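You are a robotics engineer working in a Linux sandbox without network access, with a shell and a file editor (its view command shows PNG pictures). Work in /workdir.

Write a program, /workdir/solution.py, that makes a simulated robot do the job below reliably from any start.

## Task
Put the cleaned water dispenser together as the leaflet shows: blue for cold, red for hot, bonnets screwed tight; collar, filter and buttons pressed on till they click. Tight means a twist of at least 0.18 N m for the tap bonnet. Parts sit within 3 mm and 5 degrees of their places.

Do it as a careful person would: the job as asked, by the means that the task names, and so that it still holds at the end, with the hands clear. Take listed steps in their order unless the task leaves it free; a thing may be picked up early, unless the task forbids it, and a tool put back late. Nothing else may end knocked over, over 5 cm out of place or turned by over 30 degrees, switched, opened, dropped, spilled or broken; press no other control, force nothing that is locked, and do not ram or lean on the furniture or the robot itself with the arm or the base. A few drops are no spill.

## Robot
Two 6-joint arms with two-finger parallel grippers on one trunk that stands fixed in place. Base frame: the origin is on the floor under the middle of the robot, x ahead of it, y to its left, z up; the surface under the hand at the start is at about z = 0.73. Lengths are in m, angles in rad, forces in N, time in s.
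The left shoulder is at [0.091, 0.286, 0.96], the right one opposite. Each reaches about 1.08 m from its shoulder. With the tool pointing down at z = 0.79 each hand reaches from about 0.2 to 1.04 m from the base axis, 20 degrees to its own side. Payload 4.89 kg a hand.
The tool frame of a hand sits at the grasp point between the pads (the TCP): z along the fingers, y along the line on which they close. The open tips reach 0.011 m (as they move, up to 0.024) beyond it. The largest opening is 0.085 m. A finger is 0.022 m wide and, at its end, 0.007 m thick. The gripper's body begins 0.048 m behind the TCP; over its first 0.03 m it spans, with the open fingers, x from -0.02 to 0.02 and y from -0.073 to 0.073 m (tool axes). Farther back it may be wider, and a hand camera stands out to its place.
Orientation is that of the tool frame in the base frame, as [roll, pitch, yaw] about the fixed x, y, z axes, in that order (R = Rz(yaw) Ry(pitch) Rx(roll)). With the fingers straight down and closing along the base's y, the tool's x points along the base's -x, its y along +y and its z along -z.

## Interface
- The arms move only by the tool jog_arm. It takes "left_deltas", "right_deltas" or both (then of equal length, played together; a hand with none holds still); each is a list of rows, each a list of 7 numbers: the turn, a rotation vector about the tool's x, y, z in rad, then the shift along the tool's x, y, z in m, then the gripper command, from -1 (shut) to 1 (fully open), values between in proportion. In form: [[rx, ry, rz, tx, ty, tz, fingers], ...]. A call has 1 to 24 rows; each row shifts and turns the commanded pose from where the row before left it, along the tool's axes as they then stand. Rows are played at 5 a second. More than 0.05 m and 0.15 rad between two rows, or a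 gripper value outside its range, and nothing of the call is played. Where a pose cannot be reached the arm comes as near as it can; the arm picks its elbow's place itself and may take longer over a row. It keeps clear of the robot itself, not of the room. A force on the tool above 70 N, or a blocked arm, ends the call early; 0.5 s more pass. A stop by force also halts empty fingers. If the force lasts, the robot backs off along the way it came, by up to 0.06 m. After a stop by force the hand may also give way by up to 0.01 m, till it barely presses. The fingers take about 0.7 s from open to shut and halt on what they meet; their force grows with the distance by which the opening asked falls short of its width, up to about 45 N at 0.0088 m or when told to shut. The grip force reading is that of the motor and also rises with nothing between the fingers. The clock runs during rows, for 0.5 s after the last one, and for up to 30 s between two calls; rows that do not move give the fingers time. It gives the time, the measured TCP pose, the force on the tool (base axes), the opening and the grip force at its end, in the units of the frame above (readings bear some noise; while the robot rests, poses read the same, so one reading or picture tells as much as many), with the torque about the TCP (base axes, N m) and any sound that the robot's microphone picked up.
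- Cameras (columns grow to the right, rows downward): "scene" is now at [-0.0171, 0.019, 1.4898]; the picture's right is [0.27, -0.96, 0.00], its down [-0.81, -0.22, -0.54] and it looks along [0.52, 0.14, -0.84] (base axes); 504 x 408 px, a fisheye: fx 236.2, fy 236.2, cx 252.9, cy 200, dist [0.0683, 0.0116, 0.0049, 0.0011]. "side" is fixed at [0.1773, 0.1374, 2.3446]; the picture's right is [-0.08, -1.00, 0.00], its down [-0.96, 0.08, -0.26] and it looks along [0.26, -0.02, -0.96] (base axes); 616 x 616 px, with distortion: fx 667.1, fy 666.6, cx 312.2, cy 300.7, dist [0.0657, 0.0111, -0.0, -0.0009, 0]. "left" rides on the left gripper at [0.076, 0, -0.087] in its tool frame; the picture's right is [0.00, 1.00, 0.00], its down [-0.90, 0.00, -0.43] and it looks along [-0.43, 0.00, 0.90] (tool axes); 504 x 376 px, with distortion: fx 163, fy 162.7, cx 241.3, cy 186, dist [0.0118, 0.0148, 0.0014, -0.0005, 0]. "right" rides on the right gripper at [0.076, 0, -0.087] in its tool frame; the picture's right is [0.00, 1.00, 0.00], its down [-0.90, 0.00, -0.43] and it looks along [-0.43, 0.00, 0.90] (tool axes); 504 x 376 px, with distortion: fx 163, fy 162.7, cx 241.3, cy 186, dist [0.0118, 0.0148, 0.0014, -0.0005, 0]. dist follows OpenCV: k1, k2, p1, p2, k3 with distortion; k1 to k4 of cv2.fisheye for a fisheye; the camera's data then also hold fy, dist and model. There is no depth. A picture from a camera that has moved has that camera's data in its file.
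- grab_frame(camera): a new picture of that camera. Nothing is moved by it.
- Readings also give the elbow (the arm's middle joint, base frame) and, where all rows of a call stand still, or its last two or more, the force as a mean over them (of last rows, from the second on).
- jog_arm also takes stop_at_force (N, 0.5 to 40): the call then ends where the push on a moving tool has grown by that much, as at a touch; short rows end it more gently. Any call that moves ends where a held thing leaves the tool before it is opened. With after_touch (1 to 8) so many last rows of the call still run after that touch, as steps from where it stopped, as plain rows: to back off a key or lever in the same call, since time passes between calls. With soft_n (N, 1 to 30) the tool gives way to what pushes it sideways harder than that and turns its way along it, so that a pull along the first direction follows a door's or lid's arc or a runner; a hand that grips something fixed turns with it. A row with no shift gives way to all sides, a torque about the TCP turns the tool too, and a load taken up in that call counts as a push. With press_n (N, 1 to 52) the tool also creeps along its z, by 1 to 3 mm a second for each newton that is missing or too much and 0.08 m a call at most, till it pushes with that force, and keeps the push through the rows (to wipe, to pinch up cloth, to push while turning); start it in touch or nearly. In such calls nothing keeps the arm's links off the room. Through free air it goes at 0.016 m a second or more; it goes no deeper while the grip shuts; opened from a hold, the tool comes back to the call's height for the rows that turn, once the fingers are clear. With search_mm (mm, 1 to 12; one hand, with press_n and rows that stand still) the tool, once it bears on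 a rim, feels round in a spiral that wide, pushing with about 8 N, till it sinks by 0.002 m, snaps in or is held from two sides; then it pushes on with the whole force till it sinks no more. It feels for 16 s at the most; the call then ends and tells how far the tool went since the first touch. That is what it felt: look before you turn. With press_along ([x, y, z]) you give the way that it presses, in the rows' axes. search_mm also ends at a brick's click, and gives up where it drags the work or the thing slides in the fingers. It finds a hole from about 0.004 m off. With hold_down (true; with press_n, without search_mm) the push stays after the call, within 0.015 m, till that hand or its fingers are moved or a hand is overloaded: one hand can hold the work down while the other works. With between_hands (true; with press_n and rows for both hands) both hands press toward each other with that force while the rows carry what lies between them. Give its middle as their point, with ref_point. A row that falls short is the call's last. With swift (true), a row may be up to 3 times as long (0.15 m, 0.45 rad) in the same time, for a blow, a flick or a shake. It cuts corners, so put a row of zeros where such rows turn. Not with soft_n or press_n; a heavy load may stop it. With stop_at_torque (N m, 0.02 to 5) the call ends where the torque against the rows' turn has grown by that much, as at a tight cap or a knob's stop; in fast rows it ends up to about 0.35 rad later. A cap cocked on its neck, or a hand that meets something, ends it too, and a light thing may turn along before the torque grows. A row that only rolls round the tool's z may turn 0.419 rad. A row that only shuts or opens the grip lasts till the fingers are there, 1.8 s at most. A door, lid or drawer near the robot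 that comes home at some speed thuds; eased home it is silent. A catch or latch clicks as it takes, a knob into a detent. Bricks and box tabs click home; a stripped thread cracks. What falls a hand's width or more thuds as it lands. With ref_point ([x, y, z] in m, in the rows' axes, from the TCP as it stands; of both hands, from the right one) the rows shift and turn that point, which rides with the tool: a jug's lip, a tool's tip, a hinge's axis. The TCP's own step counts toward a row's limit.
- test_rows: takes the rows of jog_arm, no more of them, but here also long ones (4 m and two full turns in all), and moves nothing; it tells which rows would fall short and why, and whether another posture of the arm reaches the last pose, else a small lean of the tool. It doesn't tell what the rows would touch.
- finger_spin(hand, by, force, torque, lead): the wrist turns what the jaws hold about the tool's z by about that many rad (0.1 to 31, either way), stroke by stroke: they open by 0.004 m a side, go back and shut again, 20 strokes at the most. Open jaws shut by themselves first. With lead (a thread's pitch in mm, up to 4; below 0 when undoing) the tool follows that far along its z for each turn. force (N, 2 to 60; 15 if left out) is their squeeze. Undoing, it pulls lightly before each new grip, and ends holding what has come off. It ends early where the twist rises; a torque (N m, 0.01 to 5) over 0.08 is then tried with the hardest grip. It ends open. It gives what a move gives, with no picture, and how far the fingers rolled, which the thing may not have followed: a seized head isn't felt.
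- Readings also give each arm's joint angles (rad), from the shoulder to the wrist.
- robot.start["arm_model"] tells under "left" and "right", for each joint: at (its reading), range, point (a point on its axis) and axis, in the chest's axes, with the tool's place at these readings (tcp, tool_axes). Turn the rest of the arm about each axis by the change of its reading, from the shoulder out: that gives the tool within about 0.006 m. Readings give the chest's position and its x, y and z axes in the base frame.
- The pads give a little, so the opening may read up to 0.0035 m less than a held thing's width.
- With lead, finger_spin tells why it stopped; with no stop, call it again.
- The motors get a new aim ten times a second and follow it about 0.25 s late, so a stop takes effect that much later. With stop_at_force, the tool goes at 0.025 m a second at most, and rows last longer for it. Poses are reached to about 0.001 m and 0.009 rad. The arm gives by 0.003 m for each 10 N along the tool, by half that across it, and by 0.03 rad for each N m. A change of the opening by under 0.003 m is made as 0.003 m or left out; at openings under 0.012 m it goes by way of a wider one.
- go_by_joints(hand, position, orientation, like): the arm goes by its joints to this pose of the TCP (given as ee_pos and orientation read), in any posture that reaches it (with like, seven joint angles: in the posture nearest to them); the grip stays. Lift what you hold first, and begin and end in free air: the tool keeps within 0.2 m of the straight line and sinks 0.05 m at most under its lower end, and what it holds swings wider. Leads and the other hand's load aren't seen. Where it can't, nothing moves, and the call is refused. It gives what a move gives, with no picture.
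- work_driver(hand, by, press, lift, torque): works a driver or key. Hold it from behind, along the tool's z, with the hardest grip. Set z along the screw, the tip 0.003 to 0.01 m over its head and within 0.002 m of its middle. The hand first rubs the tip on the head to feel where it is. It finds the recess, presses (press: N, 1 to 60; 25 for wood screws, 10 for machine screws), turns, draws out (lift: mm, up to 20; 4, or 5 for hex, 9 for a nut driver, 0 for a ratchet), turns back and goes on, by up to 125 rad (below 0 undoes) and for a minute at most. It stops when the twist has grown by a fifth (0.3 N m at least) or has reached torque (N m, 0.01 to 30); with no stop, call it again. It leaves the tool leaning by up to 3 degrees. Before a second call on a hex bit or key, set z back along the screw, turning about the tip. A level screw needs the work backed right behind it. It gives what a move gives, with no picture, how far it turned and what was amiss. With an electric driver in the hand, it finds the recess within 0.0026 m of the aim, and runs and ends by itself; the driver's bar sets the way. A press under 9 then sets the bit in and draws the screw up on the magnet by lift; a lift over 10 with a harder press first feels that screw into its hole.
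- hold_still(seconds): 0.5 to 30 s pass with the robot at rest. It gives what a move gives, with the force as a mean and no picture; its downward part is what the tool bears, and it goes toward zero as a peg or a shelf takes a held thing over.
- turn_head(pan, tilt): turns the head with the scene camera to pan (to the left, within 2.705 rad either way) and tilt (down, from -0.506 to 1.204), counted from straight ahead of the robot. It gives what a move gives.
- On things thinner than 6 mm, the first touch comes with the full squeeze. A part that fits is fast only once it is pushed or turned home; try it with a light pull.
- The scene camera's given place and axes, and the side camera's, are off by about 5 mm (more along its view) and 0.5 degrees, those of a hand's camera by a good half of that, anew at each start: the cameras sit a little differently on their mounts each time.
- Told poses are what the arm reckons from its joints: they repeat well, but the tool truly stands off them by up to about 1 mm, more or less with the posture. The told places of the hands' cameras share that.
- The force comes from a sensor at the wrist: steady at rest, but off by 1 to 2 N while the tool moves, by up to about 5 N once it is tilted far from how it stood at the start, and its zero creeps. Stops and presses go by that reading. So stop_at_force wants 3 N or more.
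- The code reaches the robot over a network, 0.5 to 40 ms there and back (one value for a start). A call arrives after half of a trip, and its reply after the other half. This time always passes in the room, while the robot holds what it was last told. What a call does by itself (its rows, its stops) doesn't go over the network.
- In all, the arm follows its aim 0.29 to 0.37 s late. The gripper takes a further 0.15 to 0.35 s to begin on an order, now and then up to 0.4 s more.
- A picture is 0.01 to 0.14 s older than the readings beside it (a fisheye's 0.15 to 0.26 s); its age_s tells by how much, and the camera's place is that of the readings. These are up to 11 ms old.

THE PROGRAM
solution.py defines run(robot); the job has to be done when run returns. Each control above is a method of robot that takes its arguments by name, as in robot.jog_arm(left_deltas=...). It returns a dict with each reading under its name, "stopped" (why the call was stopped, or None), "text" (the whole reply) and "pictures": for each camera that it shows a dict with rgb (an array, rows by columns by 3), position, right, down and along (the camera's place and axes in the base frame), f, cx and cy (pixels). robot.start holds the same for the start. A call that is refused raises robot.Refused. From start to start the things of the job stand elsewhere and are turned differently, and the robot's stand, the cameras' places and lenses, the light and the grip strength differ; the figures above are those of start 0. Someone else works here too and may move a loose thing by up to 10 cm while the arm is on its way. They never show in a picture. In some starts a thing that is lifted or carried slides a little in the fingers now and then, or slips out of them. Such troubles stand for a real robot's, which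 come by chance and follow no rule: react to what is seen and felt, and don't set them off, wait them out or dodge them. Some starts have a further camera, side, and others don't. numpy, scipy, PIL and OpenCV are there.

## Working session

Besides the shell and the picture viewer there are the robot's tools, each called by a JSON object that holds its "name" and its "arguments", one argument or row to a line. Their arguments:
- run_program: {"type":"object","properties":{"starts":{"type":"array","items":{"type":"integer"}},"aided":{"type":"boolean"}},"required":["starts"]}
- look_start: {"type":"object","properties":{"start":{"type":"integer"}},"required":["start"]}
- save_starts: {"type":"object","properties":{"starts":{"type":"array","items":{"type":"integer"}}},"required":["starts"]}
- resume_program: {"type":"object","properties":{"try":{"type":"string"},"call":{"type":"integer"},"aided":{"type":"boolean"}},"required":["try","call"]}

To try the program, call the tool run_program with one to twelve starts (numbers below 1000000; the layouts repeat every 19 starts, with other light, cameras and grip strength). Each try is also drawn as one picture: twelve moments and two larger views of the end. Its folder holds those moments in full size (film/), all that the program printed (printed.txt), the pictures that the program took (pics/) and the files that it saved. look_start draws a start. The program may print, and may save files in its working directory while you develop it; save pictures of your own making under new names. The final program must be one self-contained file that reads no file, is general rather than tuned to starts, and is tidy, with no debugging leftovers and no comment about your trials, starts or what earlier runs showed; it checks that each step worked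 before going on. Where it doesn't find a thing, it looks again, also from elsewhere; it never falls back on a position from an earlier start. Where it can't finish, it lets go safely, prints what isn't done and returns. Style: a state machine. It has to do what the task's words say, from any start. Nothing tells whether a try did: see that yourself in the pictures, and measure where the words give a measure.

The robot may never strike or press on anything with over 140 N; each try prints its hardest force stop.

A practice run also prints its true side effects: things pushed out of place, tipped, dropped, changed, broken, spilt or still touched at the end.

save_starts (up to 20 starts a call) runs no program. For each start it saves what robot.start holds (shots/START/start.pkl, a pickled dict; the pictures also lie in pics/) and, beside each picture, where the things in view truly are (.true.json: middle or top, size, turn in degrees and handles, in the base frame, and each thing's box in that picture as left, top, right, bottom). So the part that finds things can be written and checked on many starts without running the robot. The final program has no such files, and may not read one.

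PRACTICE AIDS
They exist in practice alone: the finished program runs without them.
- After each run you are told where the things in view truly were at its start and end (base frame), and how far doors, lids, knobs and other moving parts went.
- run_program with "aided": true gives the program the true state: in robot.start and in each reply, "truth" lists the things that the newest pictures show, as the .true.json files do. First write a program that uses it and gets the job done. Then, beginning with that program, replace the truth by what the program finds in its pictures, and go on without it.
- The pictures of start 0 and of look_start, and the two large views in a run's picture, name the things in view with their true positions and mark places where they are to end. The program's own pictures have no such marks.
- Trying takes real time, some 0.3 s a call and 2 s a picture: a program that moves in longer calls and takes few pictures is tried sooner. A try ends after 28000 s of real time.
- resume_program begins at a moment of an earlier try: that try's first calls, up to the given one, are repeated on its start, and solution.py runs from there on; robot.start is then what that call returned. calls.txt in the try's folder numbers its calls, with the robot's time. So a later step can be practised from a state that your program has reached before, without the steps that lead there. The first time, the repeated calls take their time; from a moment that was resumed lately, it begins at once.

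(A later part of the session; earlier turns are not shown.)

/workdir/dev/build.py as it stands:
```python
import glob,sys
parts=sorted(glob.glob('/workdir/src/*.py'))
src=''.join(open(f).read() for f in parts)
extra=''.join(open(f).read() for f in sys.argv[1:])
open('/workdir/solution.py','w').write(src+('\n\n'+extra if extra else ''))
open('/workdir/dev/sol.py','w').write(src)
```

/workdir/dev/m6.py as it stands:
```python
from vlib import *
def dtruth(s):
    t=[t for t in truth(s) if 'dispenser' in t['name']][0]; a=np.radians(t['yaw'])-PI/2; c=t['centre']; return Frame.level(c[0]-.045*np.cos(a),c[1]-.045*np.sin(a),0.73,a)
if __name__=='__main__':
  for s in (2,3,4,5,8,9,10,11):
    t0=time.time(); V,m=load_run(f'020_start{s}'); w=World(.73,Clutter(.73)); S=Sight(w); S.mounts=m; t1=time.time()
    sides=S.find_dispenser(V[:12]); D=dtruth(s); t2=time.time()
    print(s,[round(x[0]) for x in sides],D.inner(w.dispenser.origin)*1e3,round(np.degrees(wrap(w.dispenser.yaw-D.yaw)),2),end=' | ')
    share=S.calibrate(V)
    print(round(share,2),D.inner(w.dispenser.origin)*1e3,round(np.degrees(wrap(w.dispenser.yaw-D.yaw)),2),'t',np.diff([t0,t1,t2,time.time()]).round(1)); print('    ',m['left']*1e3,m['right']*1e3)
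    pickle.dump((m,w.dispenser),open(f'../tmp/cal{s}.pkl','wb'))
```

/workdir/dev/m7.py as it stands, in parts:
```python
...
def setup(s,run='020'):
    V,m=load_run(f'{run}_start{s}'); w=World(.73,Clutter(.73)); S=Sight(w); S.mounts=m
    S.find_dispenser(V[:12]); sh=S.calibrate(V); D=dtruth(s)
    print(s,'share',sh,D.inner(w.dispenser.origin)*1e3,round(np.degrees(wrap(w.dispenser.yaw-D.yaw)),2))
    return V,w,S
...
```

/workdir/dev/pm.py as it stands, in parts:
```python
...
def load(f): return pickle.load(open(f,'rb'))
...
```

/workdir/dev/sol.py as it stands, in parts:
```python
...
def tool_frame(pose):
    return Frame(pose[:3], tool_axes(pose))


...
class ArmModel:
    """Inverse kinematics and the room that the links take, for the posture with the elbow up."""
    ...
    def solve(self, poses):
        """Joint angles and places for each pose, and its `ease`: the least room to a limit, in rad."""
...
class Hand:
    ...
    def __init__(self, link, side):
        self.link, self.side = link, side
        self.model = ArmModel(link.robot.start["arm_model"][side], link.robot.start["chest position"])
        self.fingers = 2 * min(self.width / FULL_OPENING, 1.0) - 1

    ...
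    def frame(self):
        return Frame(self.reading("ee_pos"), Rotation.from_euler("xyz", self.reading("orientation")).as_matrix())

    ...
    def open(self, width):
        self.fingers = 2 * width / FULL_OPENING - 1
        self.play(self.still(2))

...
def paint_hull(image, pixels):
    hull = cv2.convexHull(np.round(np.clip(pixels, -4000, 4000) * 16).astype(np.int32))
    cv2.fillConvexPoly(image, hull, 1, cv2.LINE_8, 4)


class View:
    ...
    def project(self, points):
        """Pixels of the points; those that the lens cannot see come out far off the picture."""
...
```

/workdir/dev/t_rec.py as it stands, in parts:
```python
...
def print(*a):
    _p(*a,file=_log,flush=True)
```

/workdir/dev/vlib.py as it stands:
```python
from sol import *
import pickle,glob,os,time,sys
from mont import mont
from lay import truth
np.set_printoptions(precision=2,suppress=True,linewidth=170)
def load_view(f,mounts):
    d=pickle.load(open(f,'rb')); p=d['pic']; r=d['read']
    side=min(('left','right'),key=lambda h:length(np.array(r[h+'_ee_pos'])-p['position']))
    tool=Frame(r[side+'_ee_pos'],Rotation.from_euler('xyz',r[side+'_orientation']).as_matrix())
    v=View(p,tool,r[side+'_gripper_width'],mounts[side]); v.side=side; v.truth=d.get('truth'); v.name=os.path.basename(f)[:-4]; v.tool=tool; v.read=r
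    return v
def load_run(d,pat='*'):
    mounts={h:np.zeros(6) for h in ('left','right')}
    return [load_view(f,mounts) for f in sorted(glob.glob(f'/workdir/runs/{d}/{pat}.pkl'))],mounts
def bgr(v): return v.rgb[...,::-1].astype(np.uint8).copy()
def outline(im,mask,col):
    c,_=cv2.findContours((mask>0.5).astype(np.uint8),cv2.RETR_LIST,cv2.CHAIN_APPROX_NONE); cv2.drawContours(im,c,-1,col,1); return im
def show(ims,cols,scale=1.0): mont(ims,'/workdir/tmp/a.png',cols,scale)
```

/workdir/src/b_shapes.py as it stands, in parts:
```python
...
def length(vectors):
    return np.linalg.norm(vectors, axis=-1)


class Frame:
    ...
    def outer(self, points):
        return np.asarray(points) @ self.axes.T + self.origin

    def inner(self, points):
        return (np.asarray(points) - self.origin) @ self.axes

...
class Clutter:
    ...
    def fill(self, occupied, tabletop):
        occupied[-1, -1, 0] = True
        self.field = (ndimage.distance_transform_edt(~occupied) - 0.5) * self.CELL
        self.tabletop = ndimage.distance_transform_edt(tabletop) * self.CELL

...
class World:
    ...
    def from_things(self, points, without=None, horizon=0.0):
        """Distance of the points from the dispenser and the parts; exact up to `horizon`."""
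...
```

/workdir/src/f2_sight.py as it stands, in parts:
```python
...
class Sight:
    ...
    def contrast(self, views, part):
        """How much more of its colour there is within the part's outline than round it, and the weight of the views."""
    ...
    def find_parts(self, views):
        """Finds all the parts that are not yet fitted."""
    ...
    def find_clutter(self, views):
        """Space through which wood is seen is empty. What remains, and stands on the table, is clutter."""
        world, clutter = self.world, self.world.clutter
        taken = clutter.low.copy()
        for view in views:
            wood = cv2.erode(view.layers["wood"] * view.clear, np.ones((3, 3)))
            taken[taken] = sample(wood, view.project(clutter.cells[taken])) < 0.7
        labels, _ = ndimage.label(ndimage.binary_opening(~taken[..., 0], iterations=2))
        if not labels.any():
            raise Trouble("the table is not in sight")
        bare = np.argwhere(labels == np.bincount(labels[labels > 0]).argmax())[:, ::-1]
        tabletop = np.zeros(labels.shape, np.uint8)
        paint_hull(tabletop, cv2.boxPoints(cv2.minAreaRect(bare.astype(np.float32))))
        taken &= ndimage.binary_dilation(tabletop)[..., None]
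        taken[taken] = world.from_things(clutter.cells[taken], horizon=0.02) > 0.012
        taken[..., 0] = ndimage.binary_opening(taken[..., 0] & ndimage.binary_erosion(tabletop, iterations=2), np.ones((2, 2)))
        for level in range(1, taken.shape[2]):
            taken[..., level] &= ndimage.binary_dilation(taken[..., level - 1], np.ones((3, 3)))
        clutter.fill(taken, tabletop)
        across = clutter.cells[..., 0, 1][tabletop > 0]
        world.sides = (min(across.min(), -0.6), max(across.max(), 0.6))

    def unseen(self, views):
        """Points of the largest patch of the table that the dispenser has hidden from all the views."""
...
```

View /workdir/tmp/a.png

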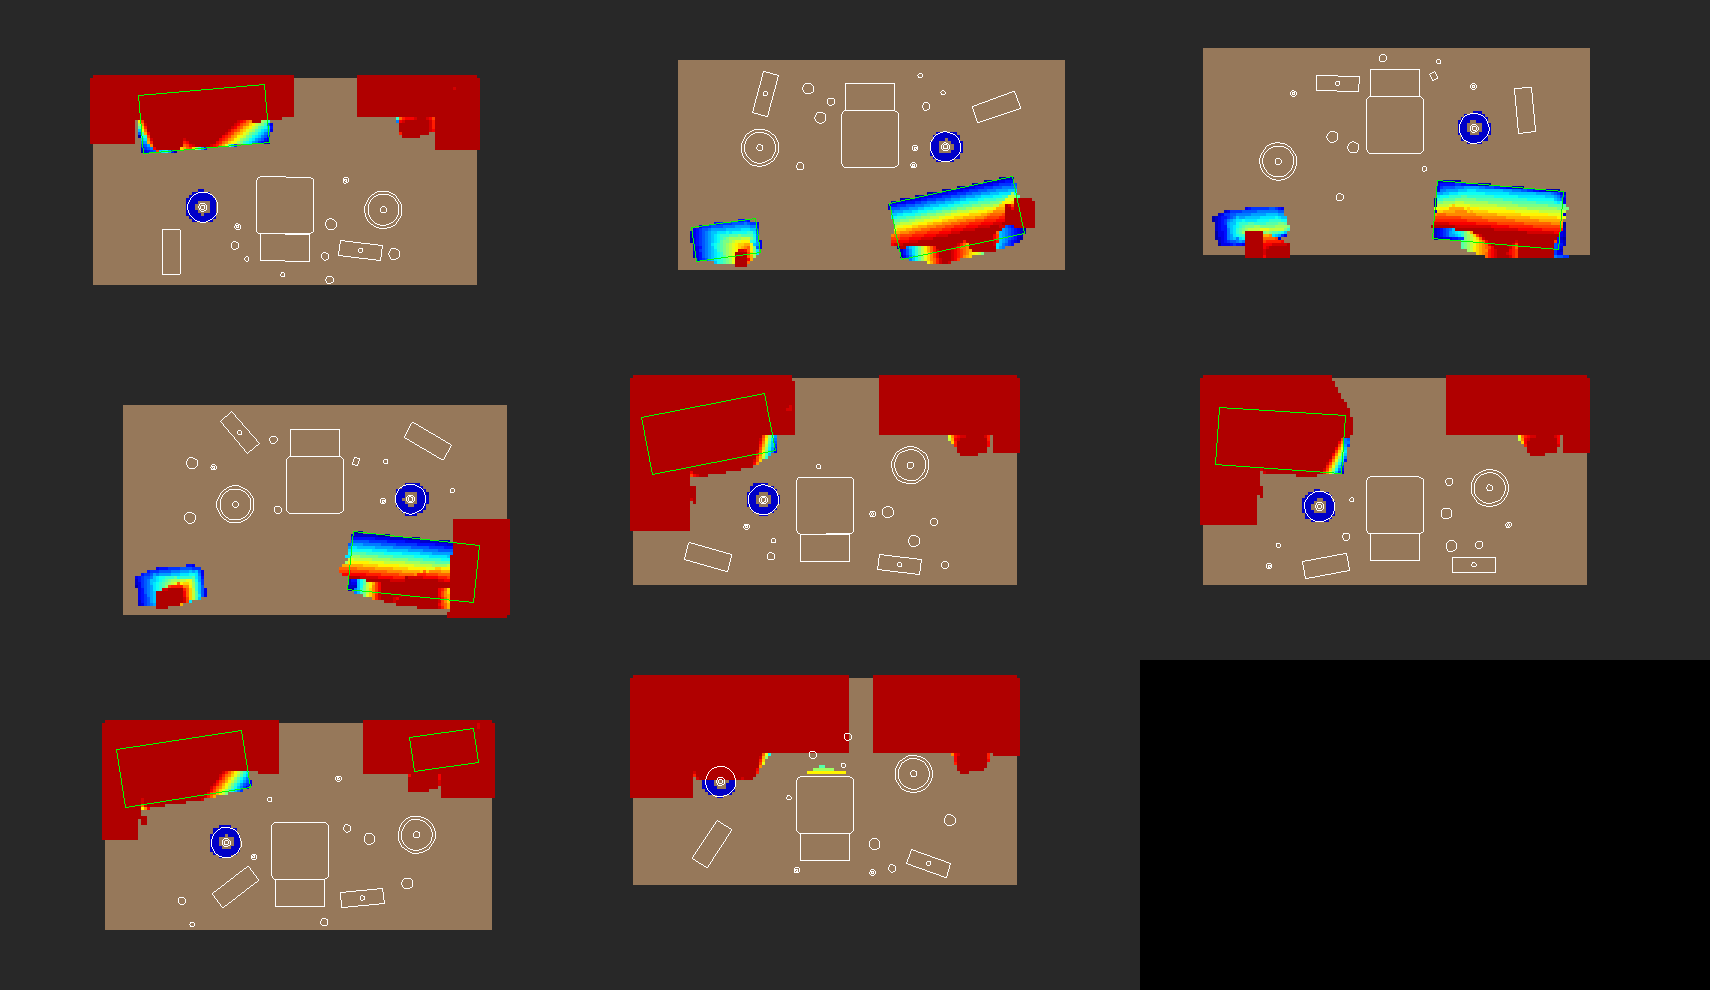

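```bash
cd /workdir; python - <<'E'
s=open('src/f2_sight.py').read()
old=s[s.index("        taken &= ndimage.binary_dilation(tabletop)"):s.index("        across = ")]
new='''        taken[taken] = world.from_things(clutter.cells[taken], horizon=0.02) > 0.012
        feet = taken[..., 0] & ndimage.binary_erosion(tabletop, iterations=2)
        feet[feet] = world.from_things(clutter.cells[..., 2, :][feet], horizon=0.02) > 0.012
        labels, count = ndimage.label(ndimage.binary_opening(feet, np.ones((2, 2))))
        stands = np.zeros(labels.shape, np.uint8)
        for label in range(1, count + 1):
            paint_hull(stands, np.argwhere(labels == label)[:, ::-1])
        clutter.fill(taken & ndimage.binary_dilation(stands, iterations=2)[..., None], tabletop)
'''
s=s.replace(old,new)
open('src/f2_sight.py','w').write(s)
E
python dev/build.py; cd dev; cat > m9.py <<'E'
from m7 import *
ims=[]
for s in (4,5,8,9):
    V,w,S=setup(s); F=S.find_parts(V)
    far=sorted([q for q in F if min(length(q.middle-p.middle)-p.kind.radius for p in w.loose)>.02],key=lambda q:-q.score)[:1]
    for q in far+[min(w.loose,key=lambda p:p.score)]:
        print(q.kind.name,q.frame.tilt,q.score,w.dispenser.inner(q.middle),S.contrast(V,q))
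        for v in sorted(V,key=lambda v:-S.contrast([v],q)[1])[:3]:
            c=v.project(q.middle); r=25; im=cv2.resize(cv2.getRectSubPix(bgr(v),(2*r,2*r),tuple(map(float,c))),(250,250),interpolation=cv2.INTER_NEAREST)
            for so in q.kind.solids: cv2.polylines(im,[cv2.convexHull(np.round((v.project(q.frame.outer(so.corners))-c+r)*5).astype(np.int32))],True,(0,255,255))
            cv2.putText(im,'%.2f w%.2f'%S.contrast([v],q),(3,14),0,.5,(0,255,0)); ims.append(im)
show(ims,6)
st=pickle.load(open('../shots/0/start.pkl','rb')); A=ArmModel(st['arm_model']['left'],st['chest position'])
for y in (.4,.13):
  for z in (1.08,1.12):
    for lean in (0,.15):
        xs=np.arange(.6,1,.005); P=np.array([[x,y,z,-2.7,lean] for x in xs]); e=A.solve(P)['ease']; i=np.flatnonzero(e>.1); print(y,z,lean,xs[i[-1]] if len(i) else None, tool_frame(P[i[-1]]).outer((.076,0,-.087)) if len(i) else '')
E
python m9.py
```

```text
4 share True [-1.07 -0.53  0.  ] 0.01
valve 1.6929693744344996 0.33255575507381696 [ 0.14 -0.28  0.01] (np.float64(0.5055704762818043), np.float64(5.4292643065355675))
spring 0.0 0.3915833549582996 [-0.15 -0.1   0.01] (np.float64(0.46909640050362017), np.float64(4.650618630886688))
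5 share True [-1.17  0.43  0.  ] -0.06
valve 1.6929693744344996 0.290112527096227 [-0.04 -0.25  0.01] (np.float64(0.4421751398085011), np.float64(2.6235298318027938))
spring 0.0 0.2826890910412511 [-0.02 -0.46  0.01] (np.float64(0.4424037861859927), np.float64(5.464435391545004))
8 share True [0.08 0.83 0.  ] 0.0
valve 1.6929693744344996 0.3035622770981463 [0.01 0.14 0.01] (np.float64(0.48732947854726444), np.float64(2.772935169048806))
spring 0.0 0.5700808834381835 [ 0.12 -0.17  0.01] (np.float64(0.6567103969577512), np.float64(15.687565629431147))
9 share True [-0.12 -0.12  0.  ] -0.01
valve 1.6929693744344996 0.3113991454758777 [ 0.21 -0.44  0.01] (np.float64(0.5589059159495225), np.float64(4.524005434211479))
spring 0.0 0.4609550694996061 [ 0.13 -0.39  0.01] (np.float64(0.5393037811590049), np.float64(7.586018428852191))
0.4 1.08 0 0.8900000000000002 [0.96 0.43 1.17]
0.4 1.08 0.15 0.9300000000000003 [0.99 0.43 1.18]
0.4 1.12 0 0.8700000000000002 [0.94 0.43 1.21]
0.4 1.12 0.15 0.9100000000000003 [0.97 0.43 1.22]
0.13 1.08 0 0.8400000000000002 [0.91 0.16 1.17]
0.13 1.08 0.15 0.8700000000000002 [0.93 0.16 1.18]
0.13 1.12 0 0.8150000000000002 [0.88 0.16 1.21]
0.13 1.12 0.15 0.8500000000000002 [0.91 0.16 1.22]
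```

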